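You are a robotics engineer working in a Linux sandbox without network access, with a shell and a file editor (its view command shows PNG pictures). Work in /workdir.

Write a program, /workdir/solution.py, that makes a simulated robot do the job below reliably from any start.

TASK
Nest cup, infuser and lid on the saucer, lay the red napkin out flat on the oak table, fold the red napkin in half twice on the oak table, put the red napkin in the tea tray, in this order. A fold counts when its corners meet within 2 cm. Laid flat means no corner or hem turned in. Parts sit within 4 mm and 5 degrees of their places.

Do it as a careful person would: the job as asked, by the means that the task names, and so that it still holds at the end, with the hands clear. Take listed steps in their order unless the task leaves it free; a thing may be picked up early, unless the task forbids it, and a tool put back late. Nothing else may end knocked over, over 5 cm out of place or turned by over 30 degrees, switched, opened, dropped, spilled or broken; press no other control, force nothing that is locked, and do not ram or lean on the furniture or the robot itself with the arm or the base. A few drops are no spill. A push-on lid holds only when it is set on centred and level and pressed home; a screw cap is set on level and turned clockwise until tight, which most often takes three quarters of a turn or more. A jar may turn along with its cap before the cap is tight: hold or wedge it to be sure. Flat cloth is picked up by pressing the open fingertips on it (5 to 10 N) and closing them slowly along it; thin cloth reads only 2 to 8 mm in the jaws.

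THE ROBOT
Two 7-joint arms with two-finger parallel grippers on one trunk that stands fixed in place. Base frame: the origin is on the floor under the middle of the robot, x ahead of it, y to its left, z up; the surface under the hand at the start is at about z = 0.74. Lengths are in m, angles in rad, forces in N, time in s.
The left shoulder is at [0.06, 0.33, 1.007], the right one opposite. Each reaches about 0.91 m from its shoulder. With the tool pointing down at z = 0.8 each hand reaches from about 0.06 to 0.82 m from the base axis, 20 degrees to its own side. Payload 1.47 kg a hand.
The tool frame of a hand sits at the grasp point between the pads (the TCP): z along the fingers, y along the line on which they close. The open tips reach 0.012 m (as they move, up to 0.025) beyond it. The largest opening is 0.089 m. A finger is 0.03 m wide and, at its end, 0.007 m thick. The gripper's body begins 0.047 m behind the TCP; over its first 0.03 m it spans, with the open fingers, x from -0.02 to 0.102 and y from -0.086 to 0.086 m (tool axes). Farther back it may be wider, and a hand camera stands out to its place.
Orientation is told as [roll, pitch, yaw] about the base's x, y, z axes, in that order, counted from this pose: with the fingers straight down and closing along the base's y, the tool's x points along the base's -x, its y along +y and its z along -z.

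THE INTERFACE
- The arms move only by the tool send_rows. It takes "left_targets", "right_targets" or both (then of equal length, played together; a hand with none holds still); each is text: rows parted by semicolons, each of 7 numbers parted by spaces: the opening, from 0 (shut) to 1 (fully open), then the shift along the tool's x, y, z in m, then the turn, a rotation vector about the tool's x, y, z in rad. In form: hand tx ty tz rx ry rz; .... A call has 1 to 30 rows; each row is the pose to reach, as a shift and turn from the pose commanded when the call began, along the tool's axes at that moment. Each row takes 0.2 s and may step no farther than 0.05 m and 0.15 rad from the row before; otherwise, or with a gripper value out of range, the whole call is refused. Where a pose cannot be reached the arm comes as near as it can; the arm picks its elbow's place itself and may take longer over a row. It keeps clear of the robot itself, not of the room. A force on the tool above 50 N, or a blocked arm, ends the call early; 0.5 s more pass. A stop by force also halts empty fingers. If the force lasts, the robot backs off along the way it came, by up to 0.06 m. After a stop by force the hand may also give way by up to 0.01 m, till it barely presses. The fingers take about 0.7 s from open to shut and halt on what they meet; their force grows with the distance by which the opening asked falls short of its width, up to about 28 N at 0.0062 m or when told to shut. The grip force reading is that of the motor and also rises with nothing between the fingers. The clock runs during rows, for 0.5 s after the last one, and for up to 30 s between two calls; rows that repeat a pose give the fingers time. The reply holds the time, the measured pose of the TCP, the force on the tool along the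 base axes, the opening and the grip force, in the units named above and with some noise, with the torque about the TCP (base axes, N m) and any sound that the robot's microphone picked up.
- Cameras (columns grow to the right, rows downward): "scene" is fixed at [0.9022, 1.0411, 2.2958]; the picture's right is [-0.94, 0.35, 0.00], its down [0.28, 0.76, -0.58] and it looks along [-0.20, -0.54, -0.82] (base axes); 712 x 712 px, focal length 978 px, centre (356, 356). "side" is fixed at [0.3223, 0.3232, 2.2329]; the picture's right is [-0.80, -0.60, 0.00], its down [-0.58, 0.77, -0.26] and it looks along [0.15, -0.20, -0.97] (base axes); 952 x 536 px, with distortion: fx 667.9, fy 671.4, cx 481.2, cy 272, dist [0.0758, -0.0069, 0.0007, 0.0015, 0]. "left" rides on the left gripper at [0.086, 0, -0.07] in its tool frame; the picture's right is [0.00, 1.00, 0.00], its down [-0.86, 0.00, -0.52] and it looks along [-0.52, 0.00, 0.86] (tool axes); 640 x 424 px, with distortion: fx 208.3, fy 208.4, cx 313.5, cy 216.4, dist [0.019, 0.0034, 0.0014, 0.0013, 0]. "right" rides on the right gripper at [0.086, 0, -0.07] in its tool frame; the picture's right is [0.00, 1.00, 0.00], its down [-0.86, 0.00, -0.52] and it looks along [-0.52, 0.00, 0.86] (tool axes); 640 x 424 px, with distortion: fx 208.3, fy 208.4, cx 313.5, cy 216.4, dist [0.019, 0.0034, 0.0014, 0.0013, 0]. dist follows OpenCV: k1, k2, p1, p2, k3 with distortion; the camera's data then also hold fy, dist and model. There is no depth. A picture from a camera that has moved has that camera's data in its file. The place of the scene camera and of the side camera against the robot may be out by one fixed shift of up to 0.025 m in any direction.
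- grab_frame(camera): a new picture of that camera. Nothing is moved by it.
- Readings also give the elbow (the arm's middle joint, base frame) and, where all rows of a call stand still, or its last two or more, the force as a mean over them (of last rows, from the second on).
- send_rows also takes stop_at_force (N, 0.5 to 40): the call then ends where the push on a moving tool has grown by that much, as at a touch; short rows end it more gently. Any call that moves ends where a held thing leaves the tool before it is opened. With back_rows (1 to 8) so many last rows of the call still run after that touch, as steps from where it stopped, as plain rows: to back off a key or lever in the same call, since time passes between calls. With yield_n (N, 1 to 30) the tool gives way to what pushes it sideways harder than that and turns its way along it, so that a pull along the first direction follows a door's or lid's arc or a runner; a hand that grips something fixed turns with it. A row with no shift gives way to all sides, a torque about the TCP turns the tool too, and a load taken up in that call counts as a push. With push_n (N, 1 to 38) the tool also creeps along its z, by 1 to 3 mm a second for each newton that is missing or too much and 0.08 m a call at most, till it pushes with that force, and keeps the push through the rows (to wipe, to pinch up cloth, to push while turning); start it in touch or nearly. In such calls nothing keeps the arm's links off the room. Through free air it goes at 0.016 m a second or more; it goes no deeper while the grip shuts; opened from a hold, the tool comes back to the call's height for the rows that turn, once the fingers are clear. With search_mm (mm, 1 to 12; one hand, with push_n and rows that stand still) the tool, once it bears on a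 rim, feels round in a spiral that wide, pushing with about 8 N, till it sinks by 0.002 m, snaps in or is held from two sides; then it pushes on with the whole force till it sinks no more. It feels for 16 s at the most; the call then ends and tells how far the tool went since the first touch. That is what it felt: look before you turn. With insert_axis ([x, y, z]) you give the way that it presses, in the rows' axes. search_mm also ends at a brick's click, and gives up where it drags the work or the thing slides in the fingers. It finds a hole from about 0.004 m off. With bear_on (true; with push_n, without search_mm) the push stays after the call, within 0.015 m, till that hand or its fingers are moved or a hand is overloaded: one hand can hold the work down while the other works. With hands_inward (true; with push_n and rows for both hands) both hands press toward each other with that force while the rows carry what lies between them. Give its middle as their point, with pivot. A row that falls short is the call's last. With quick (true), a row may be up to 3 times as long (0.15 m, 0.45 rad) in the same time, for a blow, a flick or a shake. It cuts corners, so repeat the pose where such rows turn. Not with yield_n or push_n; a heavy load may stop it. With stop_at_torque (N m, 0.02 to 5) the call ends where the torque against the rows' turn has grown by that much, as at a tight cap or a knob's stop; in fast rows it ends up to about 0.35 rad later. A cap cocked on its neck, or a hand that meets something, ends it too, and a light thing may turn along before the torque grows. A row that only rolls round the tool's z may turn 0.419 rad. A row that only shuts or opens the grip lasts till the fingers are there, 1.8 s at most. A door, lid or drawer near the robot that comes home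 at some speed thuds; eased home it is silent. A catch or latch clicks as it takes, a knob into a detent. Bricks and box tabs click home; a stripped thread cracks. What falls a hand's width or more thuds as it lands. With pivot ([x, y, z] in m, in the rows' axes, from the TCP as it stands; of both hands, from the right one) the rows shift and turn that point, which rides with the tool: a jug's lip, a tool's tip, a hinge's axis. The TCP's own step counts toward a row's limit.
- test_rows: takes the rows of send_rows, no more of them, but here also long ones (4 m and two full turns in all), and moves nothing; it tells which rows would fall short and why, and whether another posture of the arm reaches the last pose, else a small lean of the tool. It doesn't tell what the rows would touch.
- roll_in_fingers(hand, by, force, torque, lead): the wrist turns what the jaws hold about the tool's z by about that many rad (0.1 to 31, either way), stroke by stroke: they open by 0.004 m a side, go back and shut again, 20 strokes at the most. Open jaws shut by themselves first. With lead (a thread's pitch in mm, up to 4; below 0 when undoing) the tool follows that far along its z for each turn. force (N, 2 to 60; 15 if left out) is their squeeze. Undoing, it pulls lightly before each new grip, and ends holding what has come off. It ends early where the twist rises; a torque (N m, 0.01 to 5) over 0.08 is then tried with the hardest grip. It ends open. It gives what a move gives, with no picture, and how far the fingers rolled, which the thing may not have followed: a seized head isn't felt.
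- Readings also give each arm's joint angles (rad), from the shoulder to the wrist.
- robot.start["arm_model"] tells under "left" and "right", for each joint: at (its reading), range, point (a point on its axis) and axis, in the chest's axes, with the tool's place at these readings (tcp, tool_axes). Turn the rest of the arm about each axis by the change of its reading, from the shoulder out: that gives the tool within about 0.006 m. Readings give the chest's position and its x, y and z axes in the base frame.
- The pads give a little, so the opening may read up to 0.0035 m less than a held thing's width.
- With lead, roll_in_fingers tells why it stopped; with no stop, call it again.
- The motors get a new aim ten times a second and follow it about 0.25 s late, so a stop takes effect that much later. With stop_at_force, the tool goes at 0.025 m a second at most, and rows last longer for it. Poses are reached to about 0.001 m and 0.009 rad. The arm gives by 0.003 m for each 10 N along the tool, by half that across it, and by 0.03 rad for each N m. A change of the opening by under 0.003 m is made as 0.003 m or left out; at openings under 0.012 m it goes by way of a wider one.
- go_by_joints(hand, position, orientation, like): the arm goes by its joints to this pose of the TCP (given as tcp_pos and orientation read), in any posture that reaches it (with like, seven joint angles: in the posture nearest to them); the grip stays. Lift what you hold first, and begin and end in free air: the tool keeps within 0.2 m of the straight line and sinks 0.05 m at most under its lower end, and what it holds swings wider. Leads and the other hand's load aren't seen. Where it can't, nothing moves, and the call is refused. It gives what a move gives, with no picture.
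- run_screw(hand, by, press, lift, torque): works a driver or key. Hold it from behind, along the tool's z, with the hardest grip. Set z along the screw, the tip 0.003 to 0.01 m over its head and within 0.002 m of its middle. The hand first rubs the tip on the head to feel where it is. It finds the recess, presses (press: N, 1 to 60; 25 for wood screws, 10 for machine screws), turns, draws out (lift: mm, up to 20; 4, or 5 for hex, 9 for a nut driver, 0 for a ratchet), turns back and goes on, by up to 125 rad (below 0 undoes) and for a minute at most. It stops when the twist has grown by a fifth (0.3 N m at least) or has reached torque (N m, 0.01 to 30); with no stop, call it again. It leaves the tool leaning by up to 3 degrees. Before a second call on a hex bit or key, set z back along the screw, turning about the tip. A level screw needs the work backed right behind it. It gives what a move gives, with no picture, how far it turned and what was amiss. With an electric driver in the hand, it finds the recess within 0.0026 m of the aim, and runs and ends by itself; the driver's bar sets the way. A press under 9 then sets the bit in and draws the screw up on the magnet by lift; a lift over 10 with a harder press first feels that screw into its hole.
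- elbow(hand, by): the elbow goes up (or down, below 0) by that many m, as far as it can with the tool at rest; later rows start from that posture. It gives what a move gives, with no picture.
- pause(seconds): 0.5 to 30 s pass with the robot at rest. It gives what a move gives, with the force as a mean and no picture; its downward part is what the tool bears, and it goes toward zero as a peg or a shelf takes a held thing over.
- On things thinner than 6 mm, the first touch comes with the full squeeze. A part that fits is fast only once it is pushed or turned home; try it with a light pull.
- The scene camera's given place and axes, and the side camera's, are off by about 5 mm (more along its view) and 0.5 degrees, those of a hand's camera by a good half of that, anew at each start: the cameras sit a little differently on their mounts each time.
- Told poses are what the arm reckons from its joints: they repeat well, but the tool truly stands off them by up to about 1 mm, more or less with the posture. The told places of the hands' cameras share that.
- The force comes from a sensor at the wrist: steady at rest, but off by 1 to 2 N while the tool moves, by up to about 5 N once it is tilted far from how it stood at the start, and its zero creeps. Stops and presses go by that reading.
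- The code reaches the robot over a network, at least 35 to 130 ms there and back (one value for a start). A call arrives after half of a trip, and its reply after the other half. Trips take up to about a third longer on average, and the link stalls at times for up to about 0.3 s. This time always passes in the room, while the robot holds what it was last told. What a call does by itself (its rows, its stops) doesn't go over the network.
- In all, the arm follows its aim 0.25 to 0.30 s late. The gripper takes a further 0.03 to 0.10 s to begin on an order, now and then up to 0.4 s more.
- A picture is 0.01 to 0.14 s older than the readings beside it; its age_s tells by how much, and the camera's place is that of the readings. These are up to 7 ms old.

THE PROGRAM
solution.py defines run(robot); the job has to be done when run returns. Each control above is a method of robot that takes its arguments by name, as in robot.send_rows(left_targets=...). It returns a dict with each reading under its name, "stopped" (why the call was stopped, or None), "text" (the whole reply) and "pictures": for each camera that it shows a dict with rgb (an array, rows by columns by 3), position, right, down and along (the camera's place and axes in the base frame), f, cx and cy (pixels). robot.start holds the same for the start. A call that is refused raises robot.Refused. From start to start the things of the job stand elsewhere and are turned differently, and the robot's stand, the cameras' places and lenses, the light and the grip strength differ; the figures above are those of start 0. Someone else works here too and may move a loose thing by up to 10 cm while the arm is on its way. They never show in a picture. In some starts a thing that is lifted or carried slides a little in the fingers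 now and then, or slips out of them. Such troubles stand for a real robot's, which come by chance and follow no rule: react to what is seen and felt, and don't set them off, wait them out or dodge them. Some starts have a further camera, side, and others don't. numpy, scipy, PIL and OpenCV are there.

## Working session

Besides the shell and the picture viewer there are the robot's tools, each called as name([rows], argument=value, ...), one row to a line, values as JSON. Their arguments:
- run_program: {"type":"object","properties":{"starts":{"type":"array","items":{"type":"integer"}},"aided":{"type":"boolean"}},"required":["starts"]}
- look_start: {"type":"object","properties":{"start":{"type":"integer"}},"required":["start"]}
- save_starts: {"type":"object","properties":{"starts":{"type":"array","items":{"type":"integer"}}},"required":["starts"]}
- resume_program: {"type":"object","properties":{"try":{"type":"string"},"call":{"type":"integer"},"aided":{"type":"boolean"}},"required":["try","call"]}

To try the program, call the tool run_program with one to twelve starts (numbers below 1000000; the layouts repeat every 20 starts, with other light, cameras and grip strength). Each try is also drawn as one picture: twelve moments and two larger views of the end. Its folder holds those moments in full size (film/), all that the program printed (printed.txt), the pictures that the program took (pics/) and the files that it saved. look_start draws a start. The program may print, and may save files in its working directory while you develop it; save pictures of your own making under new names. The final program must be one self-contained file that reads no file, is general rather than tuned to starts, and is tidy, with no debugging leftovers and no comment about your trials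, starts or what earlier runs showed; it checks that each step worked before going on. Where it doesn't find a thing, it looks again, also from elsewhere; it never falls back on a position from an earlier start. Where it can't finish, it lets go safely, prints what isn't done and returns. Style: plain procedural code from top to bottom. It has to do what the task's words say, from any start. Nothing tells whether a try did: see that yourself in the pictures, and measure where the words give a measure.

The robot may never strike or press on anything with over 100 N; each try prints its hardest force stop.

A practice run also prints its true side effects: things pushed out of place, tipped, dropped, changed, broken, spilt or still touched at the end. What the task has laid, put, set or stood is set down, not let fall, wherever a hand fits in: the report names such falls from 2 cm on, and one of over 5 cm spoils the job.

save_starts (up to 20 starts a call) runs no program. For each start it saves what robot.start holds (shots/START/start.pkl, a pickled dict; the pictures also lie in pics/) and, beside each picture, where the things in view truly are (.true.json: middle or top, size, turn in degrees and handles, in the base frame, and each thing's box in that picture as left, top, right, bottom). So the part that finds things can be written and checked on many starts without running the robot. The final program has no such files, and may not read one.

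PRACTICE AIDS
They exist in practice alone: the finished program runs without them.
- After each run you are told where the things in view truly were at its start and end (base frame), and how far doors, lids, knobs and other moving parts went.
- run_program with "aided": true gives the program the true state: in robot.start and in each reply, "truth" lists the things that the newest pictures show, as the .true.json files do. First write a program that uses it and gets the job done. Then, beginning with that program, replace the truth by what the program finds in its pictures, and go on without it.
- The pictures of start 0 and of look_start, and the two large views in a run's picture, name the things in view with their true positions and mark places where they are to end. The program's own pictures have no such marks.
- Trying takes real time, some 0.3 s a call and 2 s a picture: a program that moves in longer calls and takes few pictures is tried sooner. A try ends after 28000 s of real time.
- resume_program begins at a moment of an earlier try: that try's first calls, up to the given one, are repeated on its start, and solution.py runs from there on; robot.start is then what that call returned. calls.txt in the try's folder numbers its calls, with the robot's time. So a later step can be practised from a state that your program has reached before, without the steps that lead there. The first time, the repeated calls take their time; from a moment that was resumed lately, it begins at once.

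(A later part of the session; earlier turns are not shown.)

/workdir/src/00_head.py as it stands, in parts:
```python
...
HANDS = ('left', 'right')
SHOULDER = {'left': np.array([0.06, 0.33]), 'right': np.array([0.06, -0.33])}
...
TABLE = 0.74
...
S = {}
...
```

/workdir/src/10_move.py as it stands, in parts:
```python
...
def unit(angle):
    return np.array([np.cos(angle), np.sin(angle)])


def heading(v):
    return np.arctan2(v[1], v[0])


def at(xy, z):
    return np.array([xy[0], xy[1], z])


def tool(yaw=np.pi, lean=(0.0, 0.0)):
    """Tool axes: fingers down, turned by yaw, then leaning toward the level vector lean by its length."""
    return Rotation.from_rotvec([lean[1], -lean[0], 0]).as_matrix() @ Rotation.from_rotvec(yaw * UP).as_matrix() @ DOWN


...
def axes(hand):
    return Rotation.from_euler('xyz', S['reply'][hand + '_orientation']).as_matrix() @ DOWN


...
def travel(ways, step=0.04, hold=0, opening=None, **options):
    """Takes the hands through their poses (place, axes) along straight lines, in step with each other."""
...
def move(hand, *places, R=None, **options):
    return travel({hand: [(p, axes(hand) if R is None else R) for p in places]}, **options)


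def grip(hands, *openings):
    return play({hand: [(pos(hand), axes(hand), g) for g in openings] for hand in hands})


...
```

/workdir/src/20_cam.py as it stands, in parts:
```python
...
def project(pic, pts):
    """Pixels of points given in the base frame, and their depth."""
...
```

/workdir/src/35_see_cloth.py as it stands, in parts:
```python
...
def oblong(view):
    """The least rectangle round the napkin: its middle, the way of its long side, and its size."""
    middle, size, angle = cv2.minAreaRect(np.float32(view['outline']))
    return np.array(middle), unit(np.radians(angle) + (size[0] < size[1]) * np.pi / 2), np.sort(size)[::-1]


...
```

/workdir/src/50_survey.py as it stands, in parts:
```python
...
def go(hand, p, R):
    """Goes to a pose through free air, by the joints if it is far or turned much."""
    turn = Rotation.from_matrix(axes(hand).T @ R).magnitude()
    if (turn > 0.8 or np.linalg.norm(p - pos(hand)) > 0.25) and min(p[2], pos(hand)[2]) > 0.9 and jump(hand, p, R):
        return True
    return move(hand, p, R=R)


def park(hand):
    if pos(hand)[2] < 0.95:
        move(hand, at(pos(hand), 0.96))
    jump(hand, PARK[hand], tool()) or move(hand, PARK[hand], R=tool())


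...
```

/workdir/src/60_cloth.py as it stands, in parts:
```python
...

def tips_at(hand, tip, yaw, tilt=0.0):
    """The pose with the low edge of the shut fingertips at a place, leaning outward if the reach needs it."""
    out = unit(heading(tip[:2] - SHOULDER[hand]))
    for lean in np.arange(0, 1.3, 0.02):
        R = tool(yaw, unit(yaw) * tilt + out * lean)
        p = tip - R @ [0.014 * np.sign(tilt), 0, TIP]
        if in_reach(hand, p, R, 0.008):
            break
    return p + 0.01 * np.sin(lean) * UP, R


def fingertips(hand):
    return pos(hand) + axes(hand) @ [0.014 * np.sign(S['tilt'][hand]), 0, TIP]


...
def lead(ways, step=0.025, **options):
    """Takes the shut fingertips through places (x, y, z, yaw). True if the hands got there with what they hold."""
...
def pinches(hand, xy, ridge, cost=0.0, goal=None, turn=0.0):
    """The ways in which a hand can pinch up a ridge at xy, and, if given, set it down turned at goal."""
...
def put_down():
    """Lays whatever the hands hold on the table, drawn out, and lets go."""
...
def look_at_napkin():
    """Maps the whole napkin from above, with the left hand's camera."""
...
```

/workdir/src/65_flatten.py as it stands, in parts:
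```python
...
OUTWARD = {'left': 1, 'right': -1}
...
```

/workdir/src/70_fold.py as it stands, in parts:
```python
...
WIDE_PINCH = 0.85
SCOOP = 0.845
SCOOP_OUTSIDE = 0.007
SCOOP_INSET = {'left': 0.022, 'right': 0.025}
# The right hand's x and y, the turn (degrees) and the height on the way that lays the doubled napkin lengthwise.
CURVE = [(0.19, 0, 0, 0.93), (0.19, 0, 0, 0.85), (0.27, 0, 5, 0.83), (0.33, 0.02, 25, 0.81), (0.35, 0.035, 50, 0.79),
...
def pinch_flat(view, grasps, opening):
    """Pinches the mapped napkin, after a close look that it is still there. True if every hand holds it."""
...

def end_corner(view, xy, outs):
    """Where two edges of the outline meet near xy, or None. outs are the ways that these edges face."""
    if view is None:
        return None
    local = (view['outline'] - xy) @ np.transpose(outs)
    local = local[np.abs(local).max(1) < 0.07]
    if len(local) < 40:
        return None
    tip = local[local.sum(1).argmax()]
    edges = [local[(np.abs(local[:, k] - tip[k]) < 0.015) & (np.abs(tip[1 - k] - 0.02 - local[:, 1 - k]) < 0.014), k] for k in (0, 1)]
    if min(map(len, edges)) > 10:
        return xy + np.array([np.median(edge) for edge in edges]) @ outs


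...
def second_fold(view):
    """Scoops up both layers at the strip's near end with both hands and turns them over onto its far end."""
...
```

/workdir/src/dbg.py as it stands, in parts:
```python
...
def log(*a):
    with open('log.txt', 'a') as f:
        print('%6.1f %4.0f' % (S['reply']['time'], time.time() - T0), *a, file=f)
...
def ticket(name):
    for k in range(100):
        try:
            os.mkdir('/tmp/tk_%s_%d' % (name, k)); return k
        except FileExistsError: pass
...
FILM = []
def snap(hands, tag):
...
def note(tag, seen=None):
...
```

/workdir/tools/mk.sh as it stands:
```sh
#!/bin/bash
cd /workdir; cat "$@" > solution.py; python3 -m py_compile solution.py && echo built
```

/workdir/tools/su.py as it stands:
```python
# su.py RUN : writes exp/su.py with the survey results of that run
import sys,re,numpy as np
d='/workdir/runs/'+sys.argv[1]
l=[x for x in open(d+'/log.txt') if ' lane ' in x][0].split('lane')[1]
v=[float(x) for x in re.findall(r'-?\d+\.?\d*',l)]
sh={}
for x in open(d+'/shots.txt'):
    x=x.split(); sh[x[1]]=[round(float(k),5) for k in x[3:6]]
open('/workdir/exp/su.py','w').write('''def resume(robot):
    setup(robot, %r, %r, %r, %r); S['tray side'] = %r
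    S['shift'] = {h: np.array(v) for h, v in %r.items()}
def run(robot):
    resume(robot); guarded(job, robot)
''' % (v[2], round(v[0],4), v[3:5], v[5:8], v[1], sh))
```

```bash
cd /workdir && cat src/dbg.py src/90_run.py exp/k21.py exp/su16.py exp/old70_fold.py; cat tools/b.sh tools/lg.sh
```

```text
import time, pickle
T0 = time.time()
np.set_printoptions(precision=4, suppress=True, linewidth=220)
def log(*a):
    with open('log.txt', 'a') as f:
        print('%6.1f %4.0f' % (S['reply']['time'], time.time() - T0), *a, file=f)
def save(hand, pic):
    S['n'] = S.get('n', 0) + 1
    with open('shots.txt', 'a') as f:
        print(S['n'], hand, S['reply']['time'], *S['shift'][hand], file=f)
def truth(name, cam='scene'):
    for t in S['robot'].grab_frame(camera=cam).get('truth', []):
        if name in t['name'] and 'centre' in t: return t
def true_log(name, cam, tag=''):
    if 'truth' not in S['robot'].start: return
    t = truth(name, cam)
    if t: log('   TRUE', tag, name, {k: v for k, v in t.items() if k in ('centre', 'tilt', 'foot_top_z', 'own_corners', 'lies_open', 'top_z')})
    return t

def show(v, text=''):
    t = true_log('napkin', 'scene')
    im = np.uint8(np.clip(v['top'] - 8, 0, 255))[::-1, ::-1].copy(); n = im.shape[0]
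    P = lambda p: (int(round(n - 1 - (p[1] - v['corner'][1]) / RES)), int(round(n - 1 - (p[0] - v['corner'][0]) / RES)))
    for p in v['outline'][::3]: im[P(p)[1], P(p)[0]] = (0, 0, 255)
    for p in (t['own_corners'] if t else ()): cv2.circle(im, P(p), 6, (0, 255, 255), 2)
    for k in v.get('tips', ()):
        cv2.line(im, P(k['at']), P(k['at'] + 0.02 * k['in']), (0, 255, 0) if k['match'] > 0.75 else (255, 0, 255) if 'known' in k else (0, 0, 0), 2)
        q = P(k['at'] - 0.018 * k['in']); cv2.putText(im, '%d' % (k['match'] * 100), (q[0] - 12, q[1] + 5), 0, 0.6, (0, 0, 0), 2)
    c = P((v['outline'].min(0) + v['outline'].max(0)) / 2); h = 220
    im = np.pad(im, ((h, h), (h, h), (0, 0)))[c[1]:c[1] + 2 * h, c[0]:c[0] + 2 * h].copy()
    S['v'] = S.get('v', 0) + 1
    cv2.putText(im, '%d t%.0f A%.2f %s %s' % (S['v'], S['reply']['time'], v['area'] / SIDE ** 2, t and t['lies_open'], text), (3, 432), 0, 0.7, (255, 255, 255), 2)
    cv2.imwrite('v%02d.jpg' % S['v'], im[:, :, ::-1])
import os
def ticket(name):
    for k in range(100):
        try:
            os.mkdir('/tmp/tk_%s_%d' % (name, k)); return k
        except FileExistsError: pass
def setup(robot, edge=0.54, lane=0.25, stack=(0.49, -0.45), tray=(0.481, -0.357, 23)):
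    begin(robot); S.update(edge=edge, lane=lane, stack=np.array(stack), tray=np.array(tray[:2])); S['tray way'] = unit(np.radians(tray[2]))
    for h in HANDS:
        if gap(h) < 0.012: S['opening'][h] = 0.0
def tc(cam='scene'):
    return np.array(truth('napkin', cam)['own_corners'])

import traceback
def guarded(f, *a):
    try:
        return f(*a)
    except Failed as e:
        print('FAILED', e); log('FAILED', e)
    except Exception as e:
        print('CRASH', repr(e)[:100]); log(traceback.format_exc())

FILM = []
def snap(hands, tag):
    if not S.get('snap'): return
    for hand in hands:
        pic = S['robot'].grab_frame(camera=hand)['pictures'][hand]
        u, v = project(pic, (pos(hand) + axes(hand) @ [0.014, 0, TIP])[None])[0][0].astype(int)
        im = pic['rgb'][max(v - 70, 0):v + 40, u - 90:u + 90, ::-1].copy()
        cv2.putText(im, '%s %s %.0f' % (hand[0], tag, S['reply']['time']), (2, 10), 0, 0.35, (255, 255, 255), 1)
        FILM.append(im); cv2.imwrite('f%03d_%s.png' % (len(FILM), tag), im)

def pairs(c):
    d = np.linalg.norm(c[:, None] - c, axis=-1)
    return np.round(1000 * np.sort(d[np.triu_indices(4, 1)]))
def note(tag, seen=None):
    if 'truth' not in S['robot'].start: return
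    middle, along, across = S['frame']
    loc = lambda p: np.round(1000 * (np.asarray(p)[..., :2] - middle) @ np.array([along, across]).T).astype(int)
    c = tc()
    if tag == 'start': S['order'] = np.argsort(c[:, :2] @ along + np.sign((c[:, :2] - middle) @ along) * 10 + c[:, 2] * 20)
    c = c[S['order']]
    log('RES', tag, 'a', loc(c)[:, 0], 's', loc(c)[:, 1], 'z', np.round(1000 * (c[:, 2] - TABLE)).astype(int), 'max', int(pairs(c)[-1]),
        *([None if seen[h] is None else loc(seen[h]) for h in HANDS] if seen else ['tip', loc(fingertips('left')), gap('left'), gap('right')]))
# ---------------------------------------------------------------- the job

def begin(robot):
    S.update(robot=robot, reply=robot.start, opening={}, shift={}, tilt={}, held={}, released=[], tried=[], unturned=False)
    for hand in HANDS:
        S['opening'][hand] = min(1.0, gap(hand) / WIDEST)
        S['shift'][hand] = np.zeros(3)
        S['tilt'][hand] = 0.0

def frame(view):
    middle, along, size = oblong(view)
    along = along * np.sign(along[0])
    S['frame'] = middle, along, along[::-1] * [-1, 1]
    return (*S['frame'], size)
def job(robot):
    S['flap'] = (1.6, 2.0)[ticket('k21a')]
    S['napkin'] = np.array([0.47, 0.34])
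    view = look_at_napkin()
    first_fold(view, flat_corners(view))
    view = look_at_napkin(); log(frame(view)); note('start')
def resume(robot):
    setup(robot, 0.542, 0.347, [0.529, 0.049], [0.487, -0.103, 75.0]); S['tray side'] = 0.1525
    S['shift'] = {h: np.array(v) for h, v in SH.items()}
def run(robot):
    resume(robot); guarded(job, robot)
SH = {'right': [-0.00189, -0.00084, 0.00044], 'left': [0.00115, 0.00199, -1e-05]}

# ---------------------------------------------------------------- folding the napkin and putting it away

WIDE_PINCH = 0.85


def pinch_flat(view, grasps, opening):
    """Pinches the mapped napkin, after a close look that it is still there. True if every hand holds it."""
    aims = {}
    for hand, grasp in grasps.items():
        shift = shift_between(view, map_cloth(look(hand), grasp['xy'], 0.2), grasp['xy']) if hover(hand, grasp, HOVER * UP) else None
        if shift is None:
            return False
        aims[hand] = (grasp['pose'][0] + at(shift, 0), grasp['pose'][1])
    S['held'] = {hand: dict(grasp, opening=opening) for hand, grasp in grasps.items()}
    S['released'] = []
    return pinch(aims, opening)


def lay_double(grasps, ys, turn):
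    """Lifts the napkin so that both halves hang down, and draws them together over the table's edge."""
    yaws = {hand: grasp['yaw'] + turn for hand, grasp in grasps.items()}
    places = lambda *steps: {hand: [(x, ys[hand], z, yaws[hand]) for x, z in steps] for hand in grasps}
    for hand in grasps:
        S['held'][hand]['flap'] = np.sign(tool(yaws[hand])[0, 1])
    if (lead({hand: [(*fingertips(hand)[:2], 0.92, grasp['yaw'])] for hand, grasp in grasps.items()})
            and lead(places((0.19, 0.93)), hold=2) and lead(places((0.19, 0.85), (0.28, 0.825), (0.44, 0.776)))):
        lead(places((0.44, TABLE + 0.006), (0.47, TABLE + 0.005)), step=0.008)
    S['napkin'] = np.array([0.42, np.mean(list(ys.values()))])


def first_fold(view, corners):
    """Folds the flat napkin between the middles of its left and right hems."""
    ends = {'left': corners[[2, 3]].mean(0), 'right': corners[[0, 1]].mean(0)}
    across = unit(heading(ends['left'] - ends['right']))
    grasps = pinch_pair(*(pinches(hand, ends[hand] - OUTWARD[hand] * 0.015 * across, across) for hand in HANDS))
    if grasps and pinch_flat(view, grasps, PINCH):
        lay_double(grasps, {hand: S['lane'] + OUTWARD[hand] * 0.151 for hand in HANDS}, np.pi / 2 - heading(across))
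    put_down()


def second_fold(view):
    """Folds the strip across its middle, with a pinch wide enough for both layers."""
    middle, along, _ = oblong(view)
    ridge = along[::-1] * [-1, 1]
    y = max(S['tray side'] + 0.13, 0.0)
    ways = [dict(way, turn=turn, cost=way['cost'] + 0.1 * abs(turn))
            for turn in wrap(np.pi / 2 - heading(ridge) + np.array([0, np.pi]))
            for way in pinches('left', middle, ridge, 0.0, np.array([0.47, y]), turn)]
    grasp = min(ways, key=lambda way: way['cost'], default=None)
    if grasp and pinch_flat(view, {'left': grasp}, WIDE_PINCH):
        lay_double({'left': grasp}, {'left': y}, grasp['turn'])
    put_down()


def carry_to_tray(view):
    """Lifts the folded napkin by all four layers at its last fold and lays it in the free part of the tray."""
    middle, along, size = oblong(view)
    outward = max((unit(heading(along) + k * np.pi / 2) for k in range(4)), key=lambda way: way[0])
    inset = S.get('inset', 0.042)
    spot = middle + (size[0 if abs(outward @ along) > 0.7 else 1] / 2 - inset) * outward
    free = -S['tray way'] * np.sign((S['stack'] - S['tray']) @ S['tray way'])
    ways = []
    for hand in HANDS:
        for way in (unit(heading(free) + k * np.pi / 2) for k in range(4)):
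            for place in (S['tray'] + d * free for d in (0.07, 0.04, 0.10)):
                turn = wrap(heading(way) - heading(outward))
                ways += [dict(grasp, hand=hand, way=way, place=place, turn=turn)
                         for grasp in pinches(hand, spot, outward[::-1] * [-1, 1], 0.05 * abs(turn), place + 0.02 * way, turn)]
    grasp = min(ways, key=lambda way: way['cost'])
    hand, way, place, yaw = grasp['hand'], grasp['way'], grasp['place'], grasp['yaw'] + grasp['turn']
    log('   carry', hand, way, place, round(grasp['cost'], 2), grasp['yaw'], grasp['tilt'], grasp['turn'])  # dbg
    park('left' if hand == 'right' else 'right')
    grasp['flap'] = np.sign(outward @ grasp['pose'][1][:2, 1])
    places = lambda *steps: {hand: [(*(place + s * way), TRAY_FLOOR + z, yaw) for s, z in steps]}
    if pinch_flat(view, {hand: grasp}, S.get('op', WIDE_PINCH)):
        snap([hand], 'pinch')  # dbg
        if lead({hand: [(*spot, 1.0, grasp['yaw'])]}) and lead(places((-0.11, 0.25), (-0.11, 0.13)), hold=2):
            log('hang', pairs(tc()))  # dbg
            if lead(places((-0.10, 0.10), (-0.06, 0.075), (-0.01, 0.036))):
                lead(places((-0.01, 0.008), (0.015, 0.007)), step=0.008)
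        S['napkin'] = place
    put_down()
#!/bin/bash
# build: all of src plus the given experiment files
cd /workdir; tools/mk.sh src/[0-9]*.py src/dbg.py "$@"
#!/bin/bash
# lg.sh RUN [exclude-regex] : compact logs
cd /workdir; for d in $(ls -d runs/$1_start* | sort -t t -k3 -n); do echo "== ${d##*_}"; grep -vE "TRUE|shift (left|right)|tray|find |${2:-zzzz}" $d/log.txt | sed -E 's/stopped in row [0-9]+ //; s/np.float64//g; s/array//g; s/ +/ /g; s/[()]//g' | cut -c1-${3:-130}; done
```

```bash
cd /workdir && cat exp/su.py; cat src/20_cam.py; cat tools/mont.py; tail -5 runs/116_start16/calls.txt; cat runs/116_start16/log.txt | cut -c1-160 | tail; nproc
```

```text
def resume(robot):
    setup(robot, 0.442, 0.1308, [0.6918, -0.254], [0.535, -0.28, 9.0]); S['tray side'] = -0.1192185814593042
    S['shift'] = {h: np.array(v) for h, v in {'right': [0.00022, 0.00344, -0.00259], 'left': [-0.00362, 0.00067, -0.00116]}.items()}
def run(robot):
    resume(robot); guarded(job, robot)

# ---------------------------------------------------------------- cameras

def project(pic, pts):
    """Pixels of points given in the base frame, and their depth."""
    d = np.asarray(pts, float) - pic['position']
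    z = d @ pic['along']
    zs = np.maximum(z, 1e-3)
    x, y = d @ pic['right'] / zs, d @ pic['down'] / zs
    k1, k2, p1, p2, k3 = pic.get('dist', np.zeros(5))
    r2 = np.minimum(x * x + y * y, 9.0)
    k = 1 + r2 * (k1 + r2 * (k2 + r2 * k3))
    u = (x * k + 2 * p1 * x * y + p2 * (r2 + 2 * x * x)) * pic['f'] + pic['cx']
    v = (y * k + p1 * (r2 + 2 * y * y) + 2 * p2 * x * y) * pic.get('fy', pic['f']) + pic['cy']
    return np.stack([u, v], -1), z


def topview(pic, corner, size, res, z, image=None):
    """The picture as a map of the level plane at z: rows run along x, columns along y."""
    X, Y = np.meshgrid(corner[0] + res * np.arange(size[0]), corner[1] + res * np.arange(size[1]), indexing='ij')
    uv, depth = project(pic, np.stack([X, Y, np.full_like(X, z)], -1))
    uv = uv.astype(np.float32)
    uv[depth < 0.01] = -10
    return cv2.remap(pic['rgb'] if image is None else image, uv[..., 0], uv[..., 1], cv2.INTER_LINEAR)
import sys,cv2,numpy as np
# mont.py out cols width files...
out=sys.argv[1]; cols=int(sys.argv[2]); W=int(sys.argv[3]); fs=sys.argv[4:]
ims=[]
for f in fs:
    im=cv2.imread(f); h=int(im.shape[0]*W/im.shape[1]); im=cv2.resize(im,(W,h),interpolation=cv2.INTER_AREA if W<im.shape[1] else cv2.INTER_CUBIC)
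    t='/'.join(f.split('/')[-3::2]).replace('.png','')
    cv2.putText(im,t,(4,14),0,0.45,(0,0,0),3);cv2.putText(im,t,(4,14),0,0.45,(255,255,255),1)
    ims.append(im)
rows=[]
for i in range(0,len(ims),cols):
    l=ims[i:i+cols]; H=max(x.shape[0] for x in l)
    l=[np.pad(x,((0,H-x.shape[0]),(0,0),(0,0))) for x in l]
    while len(l)<cols: l.append(l[0]*0)
    rows.append(np.hstack(l))
cv2.imwrite(out,np.vstack(rows))
118 202.5 s go_by_joints
119 204.6 s go_by_joints
120 204.7 s grab_frame
121 204.9 s grab_frame
122 205.0 s grab_frame
 156.2  302    TRUE  napkin {'centre': [0.471, 0.35, 0.741], 'top_z': 0.749, 'own_corners': [[0.639, 0.519, 0.743], [0.64, 0.182, 0.741], [0.31, 0.183, 0.749], 
 156.2  302    flat? [0.3293 0.3343 0.335  0.3298] area 0.1114 out -0.0037 0.0042 [0.93, 0.97, 0.98, 0.97]
 160.0  306    shift [-1. -2.] likeness 0.99 overlap 0.98
 165.1  310    shift [-0. -4.] likeness 0.99 overlap 0.98
 178.0  336    pinched [0.0021, 0.0021]
 200.1  400    stop: [('right hand out of reach, approached as far as the arm can', 'row 1 (row 1: the arm would meet the other arm; short by 0.007 m and 0.0 ra
 204.6  405    TRUE  napkin {'centre': [0.493, 0.303, 0.741], 'top_z': 0.75, 'own_corners': [[0.638, 0.422, 0.741], [0.311, 0.336, 0.741], [0.313, 0.331, 0.75],
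 204.6  405 (array([0.4933, 0.3019]), array([0.969 , 0.2471]), array([-0.2471,  0.969 ]), array([0.3404, 0.1705]))
 204.6  406 RES start a [-168 -168  165  170] s [78 73 82 81] z [ 1 10  1  1] max 338 tip [-75  14] 0.0424 0.0421
2
```

```bash
cd /workdir && cat > exp/m1.py <<'EOF'
def frame(view):
    middle, along, size = oblong(view)
    along = along * np.sign(along[0])
    S['frame'] = middle, along, along[::-1] * [-1, 1]
    return (*S['frame'], size)
def shot(hand, tag, xy=None, w=150, h=90):
    pic = S['robot'].grab_frame(camera=hand)['pictures'][hand]
    u, v = project(pic, at(xy, TABLE + 0.02)[None])[0][0].astype(int)
    im = np.pad(pic['rgb'], ((200, 200), (200, 200), (0, 0)))[200 + v - h:200 + v + h, 200 + u - w:200 + u + w, ::-1].copy()
    cv2.putText(im, tag, (2, 12), 0, 0.45, (255, 255, 255), 1)
    FILM.append(im); cv2.imwrite('f%03d.png' % len(FILM), im)
def job(robot):
    op = (0.45, 0.85)[ticket('m1a') % 2]
    S['napkin'] = np.array([0.49, 0.30])
    view = look_at_napkin(); middle, along, across, size = frame(view); note('start')
    spot = middle - (size[1] / 2 - 0.017) * across
    grasp = min((w for w in pinches('right', spot, across) if unit(w['yaw']) @ across > 0), key=lambda w: w['cost'])
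    log(op, grasp['tilt'])
    go('left', at(middle + 0.17 * across, 0.92), tool(heading(-across), -0.5 * across))
    move('left', at(middle + 0.15 * across, 0.80), R=tool(heading(-across), -0.5 * across), opening=1.0)
    pinch_flat(view, {'right': grasp}, op)
    note('pinch'); shot('left', 'pinch', middle)
    for z in (0.03, 0.05, 0.08, 0.12):
        lead({'right': [(*fingertips('right')[:2], TABLE + z, grasp['yaw'])]}, step=0.01)
        note('z%.2f' % z); shot('left', 'z%.2f' % z, middle)
EOF
tools/b.sh exp/m1.py exp/su16.py
```

```text
built
```

resume_program(try="116_start16", call=122, aided=true)

```text
start 16: the program ran to its end; ended at 230 s after 28 calls; force stops 0; side effects: napkin is still touched; picture: runs/117_start16/film.png
truly, at the start (base frame, m): green cup middle [0.439, -0.069, 0.783], turned 75.0 degrees; steel infuser middle [0.545, -0.098, 0.777], turned 75.0 degrees; green lid middle [0.466, -0.18, 0.761], turned 75.0 degrees; red napkin middle [0.625, 0.385, 0.756], its own corners [[0.659, 0.438, 0.74], [0.722, 0.393, 0.747], [0.698, 0.253, 0.741], [0.494, 0.433, 0.741]], 34% lying open; oak table top [0.624, -0.085, 0.74], turned 90.0 degrees; tea tray top [0.487, -0.103, 0.746], turned -105.0 degrees; tea tray middle [0.487, -0.103, 0.751], turned -105.0 degrees; saucer middle [0.529, 0.049, 0.752], turned 75.0 degrees
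truly, at the end (base frame, m): green cup middle [0.439, -0.069, 0.783], turned 75.0 degrees; steel infuser middle [0.545, -0.098, 0.777], turned 75.0 degrees; green lid middle [0.466, -0.18, 0.761], turned 75.0 degrees; red napkin middle [0.5, 0.272, 0.787], its own corners [[0.588, 0.356, 0.741], [0.398, 0.317, 0.741], [0.414, 0.318, 0.745], [0.553, 0.357, 0.742]], 24% lying open; oak table top [0.624, -0.085, 0.74], turned 90.0 degrees; tea tray top [0.487, -0.103, 0.746], turned -105.0 degrees; saucer middle [0.529, 0.049, 0.752], turned 75.0 degrees; tea tray middle [0.487, -0.103, 0.751], turned -105.0 degrees; red tape gun middle [0.618, 0.834, 0.769], turned 10.0 degrees; tap leaflet middle [0.764, 0.415, 0.525], turned -180.0 degrees
```

resume_program(try="116_start16", call=122, aided=true)

```text
start 16: the program ran to its end; ended at 231 s after 28 calls; force stops 0; side effects: napkin is still touched; picture: runs/118_start16/film.png
truly, at the start (base frame, m): green cup middle [0.439, -0.069, 0.783], turned 75.0 degrees; steel infuser middle [0.545, -0.098, 0.777], turned 75.0 degrees; green lid middle [0.466, -0.18, 0.761], turned 75.0 degrees; red napkin middle [0.625, 0.385, 0.756], its own corners [[0.659, 0.438, 0.74], [0.722, 0.393, 0.747], [0.698, 0.253, 0.741], [0.494, 0.433, 0.741]], 34% lying open; oak table top [0.624, -0.085, 0.74], turned 90.0 degrees; tea tray top [0.487, -0.103, 0.746], turned -105.0 degrees; tea tray middle [0.487, -0.103, 0.751], turned -105.0 degrees; saucer middle [0.529, 0.049, 0.752], turned 75.0 degrees
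truly, at the end (base frame, m): green cup middle [0.439, -0.069, 0.783], turned 75.0 degrees; steel infuser middle [0.545, -0.098, 0.777], turned 75.0 degrees; green lid middle [0.466, -0.18, 0.761], turned 75.0 degrees; red napkin middle [0.499, 0.287, 0.8], its own corners [[0.563, 0.359, 0.741], [0.437, 0.341, 0.741], [0.438, 0.338, 0.746], [0.56, 0.361, 0.741]], 16% lying open; oak table top [0.624, -0.085, 0.74], turned 90.0 degrees; tea tray top [0.487, -0.103, 0.746], turned -105.0 degrees; saucer middle [0.529, 0.049, 0.752], turned 75.0 degrees; tea tray middle [0.487, -0.103, 0.751], turned -105.0 degrees; red tape gun middle [0.618, 0.834, 0.769], turned 10.0 degrees; tap leaflet middle [0.764, 0.415, 0.525], turned -180.0 degrees
```

```bash
cd /workdir && tools/lg.sh 117; tools/lg.sh 118; python tools/mont.py view/m.png 5 300 runs/117_start16/f0*.png runs/118_start16/f0*.png
```

```text
== start16
 206.7 103 RES start a [-168 -168 165 170] s [78 73 82 81] z [ 1 10 1 1] max 338 tip [-65 15] 0.0424 0.0421
 206.7 103 0.45 0.2
 215.4 108 shift [-0. -1.] likeness 0.98 overlap 0.98
 223.2 132 pinched [0.0021]
 223.2 133 RES pinch a [-163 -161 159 164] s [58 53 67 66] z [ 1 10 1 1] max 327 tip [ 0 137] 0.0889 0.0021
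 224.9 139 RES z0.03 a [-157 -156 153 158] s [58 52 65 63] z [1 9 1 1] max 315 tip [ 0 137] 0.0889 0.0021
 226.1 145 RES z0.05 a [-143 -142 142 147] s [56 52 59 58] z [1 7 1 1] max 290 tip [ 0 137] 0.0889 0.0021
 227.8 150 RES z0.08 a [-123 -120 126 131] s [52 49 48 46] z [1 6 1 1] max 254 tip [ 0 137] 0.0889 0.0021
 229.9 158 RES z0.12 a [-89 -73 71 105] s [38 35 39 29] z [1 5 2 1] max 194 tip [ 0 137] 0.0889 0.0021
== start16
 206.7 4 RES start a [-168 -168 165 170] s [78 73 82 81] z [ 1 10 1 1] max 338 tip [-65 15] 0.0424 0.0421
 206.7 4 0.85 0.2
 215.4 13 shift [-0. -1.] likeness 0.98 overlap 0.98
 224.4 39 pinched [0.0029]
 224.4 40 RES pinch a [-158 -155 155 159] s [52 46 53 50] z [ 1 10 1 1] max 316 tip [ 0 137] 0.0889 0.0029
 226.1 48 RES z0.03 a [-150 -148 148 151] s [51 45 52 50] z [ 1 10 1 1] max 301 tip [ 0 137] 0.0889 0.0029
 227.4 53 RES z0.05 a [-138 -136 137 141] s [51 45 51 49] z [ 1 10 1 1] max 279 tip [ 0 137] 0.0889 0.0029
 229.1 59 RES z0.08 a [-113 -112 115 120] s [52 46 48 46] z [1 9 2 1] max 233 tip [ 0 137] 0.0889 0.0029
 231.2 68 RES z0.12 a [-45 -45 79 82] s [52 49 41 38] z [1 7 2 1] max 127 tip [ 0 137] 0.0889 0.0029
```

View /workdir/view/m.png

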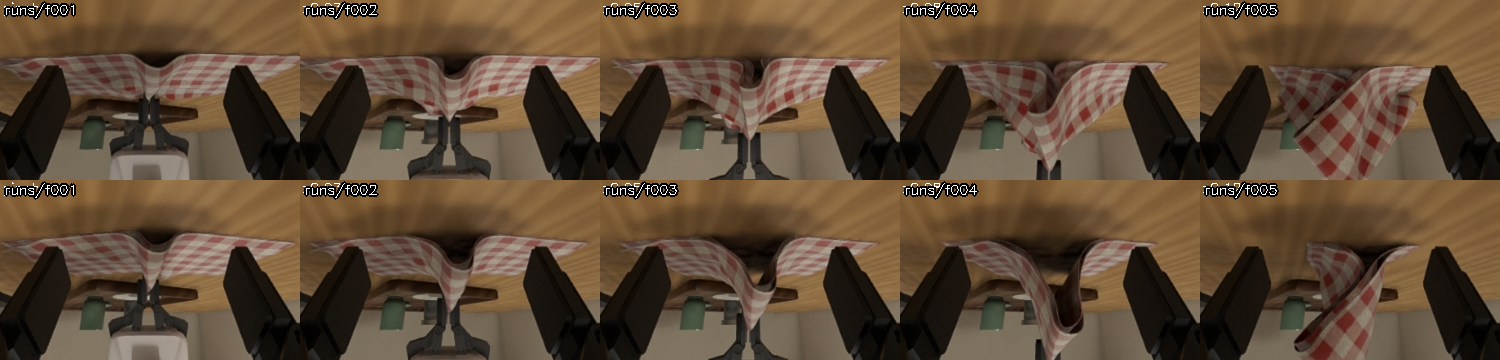

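```bash
cd /workdir && python - <<'EOF'
import re
s=open('src/70_fold.py').read()
a=s.index('def end_corner'); b=s.index('def carry_to_tray')
new='''def second_fold(view):
    """The right hand raises a ridge of both layers from the crease, the left one clamps it at the hems, and they lay the halves together."""
    middle, along, size = oblong(view)
    along = along * np.sign(along[0])
    across = along[::-1] * [-1, 1]
    spots = {'left': middle + (size[1] / 2 - 0.024) * across, 'right': middle - (size[1] / 2 - 0.017) * across}
    yaws = {hand: heading(-OUTWARD[hand] * across) for hand in HANDS}
    ways = [way for way in pinches('right', spots['right'], across) if unit(way['yaw']) @ across > 0 and way['tilt'] >= 0]
    S['tilt']['left'] = 0.15
    over = lambda out, z: tips_at('left', at(spots['left'] + out * across, TABLE + z), yaws['left'], S['tilt']['left'])
    go('left', *over(0.09, 0.17))
    if not (ways and pinch_flat(view, {'right': min(ways, key=lambda way: way['cost'])}, WIDE_PINCH)):
        return put_down()
    lead({'right': [(*fingertips('right')[:2], TABLE + S.get('ridge', 0.045), yaws['right'])]}, step=0.01)
    spots['left'] = spots['left'] + (fingertips('right')[:2] - spots['right'])
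    travel({'left': [over(0.03, 0.11)]}, opening=1.0)
    note('ridge'); snap(['left'], 'ridge')  # dbg
    travel({'left': [over(0.0, 0.08), over(0.0, S.get('clamp', 0.015))]}, step=0.02)
    snap(['left'], 'astride')  # dbg
    grip(['left'], *np.linspace(0.9, 0.1, 9), 0, 0)
    S['held']['left'] = {'opening': WIDE_PINCH}
    note('clamp'); snap(['left'], 'clamp')  # dbg
    for hand in HANDS:
        S['held'][hand]['flap'] = -OUTWARD[hand] * -1
    starts = {hand: fingertips(hand)[:2] for hand in HANDS}
    places = lambda steps: {hand: [(*(starts[hand] + s * along), TABLE + z, yaws[hand]) for s, z in steps] for hand in HANDS}
    if lead(places([(0, 0.06), (0, 0.18), (-0.13, 0.17)]), step=0.02, hold=2):
        note('hang'); snap(HANDS, 'hang')  # dbg
        if lead(places([(-0.11, 0.15), (-0.04, 0.12), (0.02, 0.075), (0.06, 0.036)]), step=0.02):
            note('lay')  # dbg
            lead(places([(0.06, 0.007), (0.085, 0.006)]), step=0.008)
            note('down')  # dbg
    S['napkin'], S['fold way'] = middle + 0.03 * along, along
    put_down()
    note('end')  # dbg


'''
s=s[:a]+new+s[b:]
s=s.replace("""SCOOP = 0.845
SCOOP_OUTSIDE = 0.007
SCOOP_INSET = {'left': 0.022, 'right': 0.025}
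""","")
s=s.replace("S['held'][hand]['flap'] = -OUTWARD[hand] * -1","S['held'][hand]['flap'] = np.sign(axes(hand)[:2, 1] @ along)")
open('src/70_fold.py','w').write(s)
EOF
cat > exp/m2.py <<'EOF'
def frame(view):
    middle, along, size = oblong(view)
    along = along * np.sign(along[0])
    S['frame'] = middle, along, along[::-1] * [-1, 1]
    return (*S['frame'], size)
def job(robot):
    S['ridge'], S['clamp'] = ((0.045, 0.015), (0.07, 0.04))[ticket('m2a') % 2]
    S['snap'] = True
    S['napkin'] = np.array([0.49, 0.30])
    view = look_at_napkin(); frame(view); note('start')
    second_fold(view)
    park('left')
    view = look_at_napkin(); log(oblong(view))
EOF
tools/b.sh exp/m2.py exp/su16.py
```

```text
built
```

resume_program(try="116_start16", call=122, aided=true)

```text
start 16: the program ran to its end; ended at 276 s after 45 calls; force stops 0; side effects: none; picture: runs/119_start16/film.png
truly, at the start (base frame, m): green cup middle [0.439, -0.069, 0.783], turned 75.0 degrees; steel infuser middle [0.545, -0.098, 0.777], turned 75.0 degrees; green lid middle [0.466, -0.18, 0.761], turned 75.0 degrees; red napkin middle [0.625, 0.385, 0.756], its own corners [[0.659, 0.438, 0.74], [0.722, 0.393, 0.747], [0.698, 0.253, 0.741], [0.494, 0.433, 0.741]], 34% lying open; oak table top [0.624, -0.085, 0.74], turned 90.0 degrees; tea tray top [0.487, -0.103, 0.746], turned -105.0 degrees; tea tray middle [0.487, -0.103, 0.751], turned -105.0 degrees; saucer middle [0.529, 0.049, 0.752], turned 75.0 degrees
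truly, at the end (base frame, m): green cup middle [0.439, -0.069, 0.783], turned 75.0 degrees; steel infuser middle [0.545, -0.098, 0.777], turned 75.0 degrees; green lid middle [0.466, -0.18, 0.761], turned 75.0 degrees; red napkin middle [0.549, 0.314, 0.748], its own corners [[0.487, 0.35, 0.758], [0.474, 0.364, 0.741], [0.451, 0.376, 0.748], [0.499, 0.366, 0.74]], 25% lying open; oak table top [0.624, -0.085, 0.74], turned 90.0 degrees; tea tray top [0.487, -0.103, 0.746], turned -105.0 degrees; saucer middle [0.529, 0.049, 0.752], turned 75.0 degrees; tea tray middle [0.487, -0.103, 0.751], turned -105.0 degrees
```

resume_program(try="116_start16", call=122, aided=true)

```text
start 16: the program ran to its end; ended at 267 s after 45 calls; force stops 0; side effects: none; picture: runs/120_start16/film.png
truly, at the start (base frame, m): green cup middle [0.439, -0.069, 0.783], turned 75.0 degrees; steel infuser middle [0.545, -0.098, 0.777], turned 75.0 degrees; green lid middle [0.466, -0.18, 0.761], turned 75.0 degrees; red napkin middle [0.625, 0.385, 0.756], its own corners [[0.659, 0.438, 0.74], [0.722, 0.393, 0.747], [0.698, 0.253, 0.741], [0.494, 0.433, 0.741]], 34% lying open; oak table top [0.624, -0.085, 0.74], turned 90.0 degrees; tea tray top [0.487, -0.103, 0.746], turned -105.0 degrees; tea tray middle [0.487, -0.103, 0.751], turned -105.0 degrees; saucer middle [0.529, 0.049, 0.752], turned 75.0 degrees
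truly, at the end (base frame, m): green cup middle [0.439, -0.069, 0.783], turned 75.0 degrees; steel infuser middle [0.545, -0.098, 0.777], turned 75.0 degrees; green lid middle [0.466, -0.18, 0.761], turned 75.0 degrees; red napkin middle [0.54, 0.313, 0.745], its own corners [[0.451, 0.37, 0.741], [0.444, 0.359, 0.741], [0.447, 0.367, 0.748], [0.489, 0.351, 0.741]], 24% lying open; oak table top [0.624, -0.085, 0.74], turned 90.0 degrees; tea tray top [0.487, -0.103, 0.746], turned -105.0 degrees; saucer middle [0.529, 0.049, 0.752], turned 75.0 degrees; tea tray middle [0.487, -0.103, 0.751], turned -105.0 degrees
```

```bash
cd /workdir && tools/lg.sh 119; tools/lg.sh 120; ls runs/119_start16/f0*; python tools/mont.py view/m.png 6 250 runs/119_start16/f0*.png runs/119_start16/v02.jpg runs/120_start16/f0*.png runs/120_start16/v02.jpg
```

```text
== start16
 206.7 4 RES start a [-168 -168 165 170] s [78 73 82 81] z [ 1 10 1 1] max 338 tip [-65 15] 0.0424 0.0421
 214.2 9 shift [-0. -1.] likeness 0.98 overlap 0.98
 225.3 41 pinched [0.0031]
 228.4 53 RES ridge a [-140 -139 140 144] s [50 45 53 49] z [ 1 10 1 1] max 284 tip [ 0 90] 0.0889 0.0031
 244.9 112 RES clamp a [-119 -117 115 119] s [64 60 68 66] z [1 8 1 1] max 239 tip [ 0 60] 0.0031 0.0031
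 250.2 146 RES hang a [-141 -170 -105 -120] s [49 62 62 56] z [42 57 54 43] max 65 tip [-130 61] 0.0031 0.0031
 254.1 171 RES lay a [-28 -43 -10 -21] s [63 87 59 44] z [ 1 5 1 18] max 50 tip [60 59] 0.0031 0.0031
 256.6 185 RES down a [ -2 -21 17 3] s [66 85 60 46] z [ 1 8 0 17] max 47 tip [86 59] 0.0031 0.0031
 261.8 211 stop: ['right hand out of reach, approached as far as the arm can', 'row 15 row 15: the arm is stretched; short by 0.00
 264.1 223 RES end a [ -3 -23 21 6] s [65 82 61 48] z [ 1 8 0 18] max 50 tip [113 61] 0.0827 0.0824
 275.2 234 [0.5431, 0.3149], [0.9923, 0.124 ], [0.1785, 0.173 ]
== start16
 206.7 6 RES start a [-168 -168 165 170] s [78 73 82 81] z [ 1 10 1 1] max 338 tip [-65 15] 0.0424 0.0421
 214.2 13 shift [-0. -1.] likeness 0.98 overlap 0.98
 224.0 41 pinched [0.0031]
 228.3 57 RES ridge a [-122 -121 125 128] s [50 45 51 48] z [1 9 1 1] max 250 tip [ 0 91] 0.0889 0.0031
 234.3 80 RES clamp a [-111 -109 108 112] s [57 53 60 56] z [1 9 1 1] max 223 tip [ 1 62] 0.0036 0.0031
 239.2 104 RES hang a [-117 -171 -102 -116] s [50 72 54 57] z [39 58 48 40] max 72 tip [-129 62] 0.0036 0.0031
 243.8 128 RES lay a [-47 -51 -9 -40] s [53 78 47 66] z [1 9 1 1] max 53 tip [60 61] 0.0036 0.0031
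 246.2 140 RES down a [-33 -28 6 -23] s [68 77 48 78] z [1 6 1 1] max 45 tip [85 61] 0.0036 0.0031
 251.4 163 stop: ['right hand out of reach, approached as far as the arm can', 'row 16 row 16: the arm is stretched; short by 0.00
 254.4 170 RES end a [-34 -29 8 -24] s [68 75 49 77] z [1 8 1 1] max 46 tip [117 61] 0.0824 0.0832
 266.9 179 [0.5384, 0.3113], [0.9832, 0.1825], [0.1744, 0.1731]
runs/119_start16/f001_ridge.png
runs/119_start16/f002_astride.png
runs/119_start16/f003_clamp.png
runs/119_start16/f004_hang.png
runs/119_start16/f005_hang.png
runs/119_start16/f006_down.png
runs/119_start16/f007_down.png
runs/119_start16/f008_open.png
runs/119_start16/f009_open.png
```

View /workdir/view/m.png

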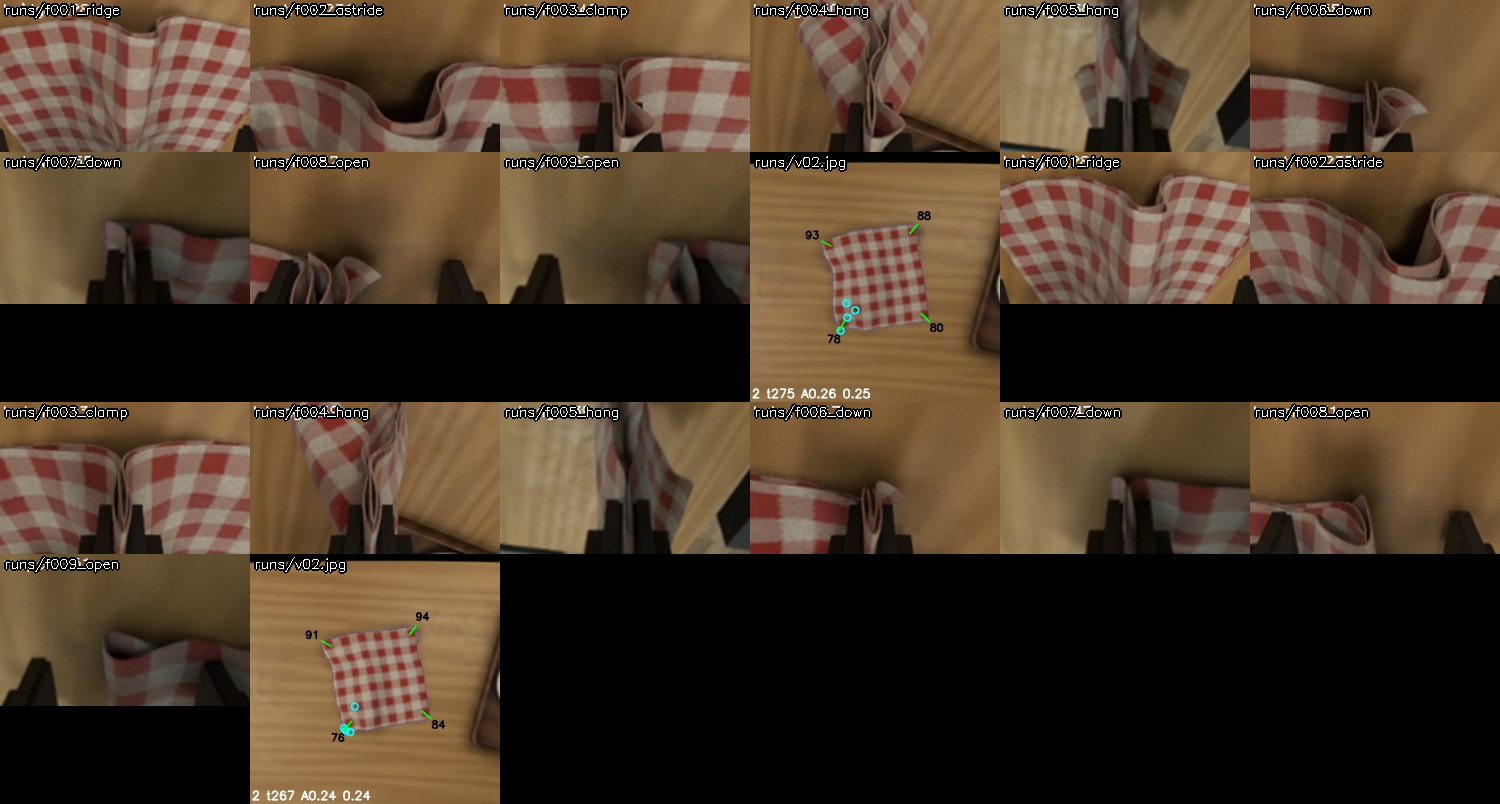

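```bash
cd /workdir && python - <<'EOF'
s=open('src/60_cloth.py').read()
s=s.replace('''def tips_at(hand, tip, yaw, tilt=0.0):
    """The pose with the low edge of the shut fingertips at a place, leaning outward if the reach needs it."""
    out = unit(heading(tip[:2] - SHOULDER[hand]))
    for lean in np.arange(0, 1.3, 0.02):
        R = tool(yaw, unit(yaw) * tilt + out * lean)
''','''def tips_at(hand, tip, yaw, tilt=0.0):
    """The pose with the low edge of the shut fingertips at a place, leaning outward or inward if the reach needs it."""
    out = unit(heading(tip[:2] - SHOULDER[hand]))
    inward = np.array([min(0.0, 10 * (tip[0] - 0.19)), 0])
    for lean in np.arange(0, 1.3, 0.02):
        R = tool(yaw, unit(yaw) * tilt + out * lean + inward)
''')
open('src/60_cloth.py','w').write(s)
s=open('src/70_fold.py').read()
a=s.index("    starts = {hand: fingertips(hand)[:2] for hand in HANDS}"); b=s.index("    put_down()\n    note('end')")
s=s[:a]+'''    span = np.linalg.norm((fingertips('left') - fingertips('right'))[:2])
    side, turn = max(S['tray side'] + 0.07, 0.05), np.radians(S.get('turn', 0))
    places = lambda steps: {hand: [(*(np.array([x, side]) + d * unit(np.pi / 2 + turn)), z, turn - OUTWARD[hand] * np.pi / 2) for x, z in steps]
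                            for hand, d in zip(HANDS, (span, 0))}
    if (lead({hand: [(*fingertips(hand)[:2], z, yaws[hand]) for z in (TABLE + 0.08, 0.92)] for hand in HANDS}, step=0.02)
            and lead(places([(0.2, 0.92), (S.get('near', 0.15), 0.92)]), hold=2)):
        S['frame'] = np.array([0, side]), unit(0), unit(np.pi / 2)  # dbg
        note('hang'); snap(HANDS, 'hang')  # dbg
        if lead(places([(S.get('near', 0.15), 0.83), (0.19, 0.82), (0.28, 0.81), (0.42, 0.776)]), step=0.02):
            note('lay')  # dbg
            lead(places([(0.42, TABLE + 0.007), (0.445, TABLE + 0.006)]), step=0.008)
            note('down')  # dbg
    S['napkin'], S['fold way'] = np.array([0.4, side + 0.07]), unit(0)
'''+s[b:]
s=s.replace("S.get('ridge', 0.045)","S.get('ridge', 0.07)").replace("S.get('clamp', 0.015)","S.get('clamp', 0.04)")
open('src/70_fold.py','w').write(s)
EOF
sed -i "s/    S\['ridge'\], S\['clamp'\] = .*/    S['ridge'], S['clamp'] = ((0.07, 0.04), (0.08, 0.055))[ticket('m2b') % 2]/" exp/m2.py
tools/b.sh exp/m2.py exp/su16.py
```

```text
built
```

resume_program(try="116_start16", call=122, aided=true)

```text
start 16: the program ran to its end; ended at 273 s after 41 calls; force stops 0; side effects: napkin is still touched; picture: runs/121_start16/film.png
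truly, at the start (base frame, m): green cup middle [0.439, -0.069, 0.783], turned 75.0 degrees; steel infuser middle [0.545, -0.098, 0.777], turned 75.0 degrees; green lid middle [0.466, -0.18, 0.761], turned 75.0 degrees; red napkin middle [0.625, 0.385, 0.756], its own corners [[0.659, 0.438, 0.74], [0.722, 0.393, 0.747], [0.698, 0.253, 0.741], [0.494, 0.433, 0.741]], 34% lying open; oak table top [0.624, -0.085, 0.74], turned 90.0 degrees; tea tray top [0.487, -0.103, 0.746], turned -105.0 degrees; tea tray middle [0.487, -0.103, 0.751], turned -105.0 degrees; saucer middle [0.529, 0.049, 0.752], turned 75.0 degrees
truly, at the end (base frame, m): green cup middle [0.439, -0.069, 0.783], turned 75.0 degrees; steel infuser middle [0.545, -0.098, 0.777], turned 75.0 degrees; green lid middle [0.466, -0.18, 0.761], turned 75.0 degrees; red napkin middle [0.2, 0.256, 0.643], its own corners [[0.174, 0.226, 0.479], [0.146, 0.267, 0.607], [0.187, 0.362, 0.71], [0.21, 0.257, 0.488]], 14% lying open; oak table top [0.624, -0.085, 0.74], turned 90.0 degrees; tea tray top [0.487, -0.103, 0.746], turned -105.0 degrees; tea tray middle [0.487, -0.103, 0.751], turned -105.0 degrees
```

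resume_program(try="116_start16", call=122, aided=true)

```text
start 16: the program ran to its end; ended at 271 s after 41 calls; force stops 0; side effects: napkin is still touched; picture: runs/122_start16/film.png
truly, at the start (base frame, m): green cup middle [0.439, -0.069, 0.783], turned 75.0 degrees; steel infuser middle [0.545, -0.098, 0.777], turned 75.0 degrees; green lid middle [0.466, -0.18, 0.761], turned 75.0 degrees; red napkin middle [0.625, 0.385, 0.756], its own corners [[0.659, 0.438, 0.74], [0.722, 0.393, 0.747], [0.698, 0.253, 0.741], [0.494, 0.433, 0.741]], 34% lying open; oak table top [0.624, -0.085, 0.74], turned 90.0 degrees; tea tray top [0.487, -0.103, 0.746], turned -105.0 degrees; tea tray middle [0.487, -0.103, 0.751], turned -105.0 degrees; saucer middle [0.529, 0.049, 0.752], turned 75.0 degrees
truly, at the end (base frame, m): green cup middle [0.439, -0.069, 0.783], turned 75.0 degrees; steel infuser middle [0.545, -0.098, 0.777], turned 75.0 degrees; green lid middle [0.466, -0.18, 0.761], turned 75.0 degrees; red napkin middle [0.189, 0.292, 0.746], its own corners [[0.172, 0.321, 0.667], [0.16, 0.306, 0.704], [0.137, 0.354, 0.741], [0.205, 0.342, 0.666]], 15% lying open; oak table top [0.624, -0.085, 0.74], turned 90.0 degrees; tea tray top [0.487, -0.103, 0.746], turned -105.0 degrees; tea tray middle [0.487, -0.103, 0.751], turned -105.0 degrees
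```

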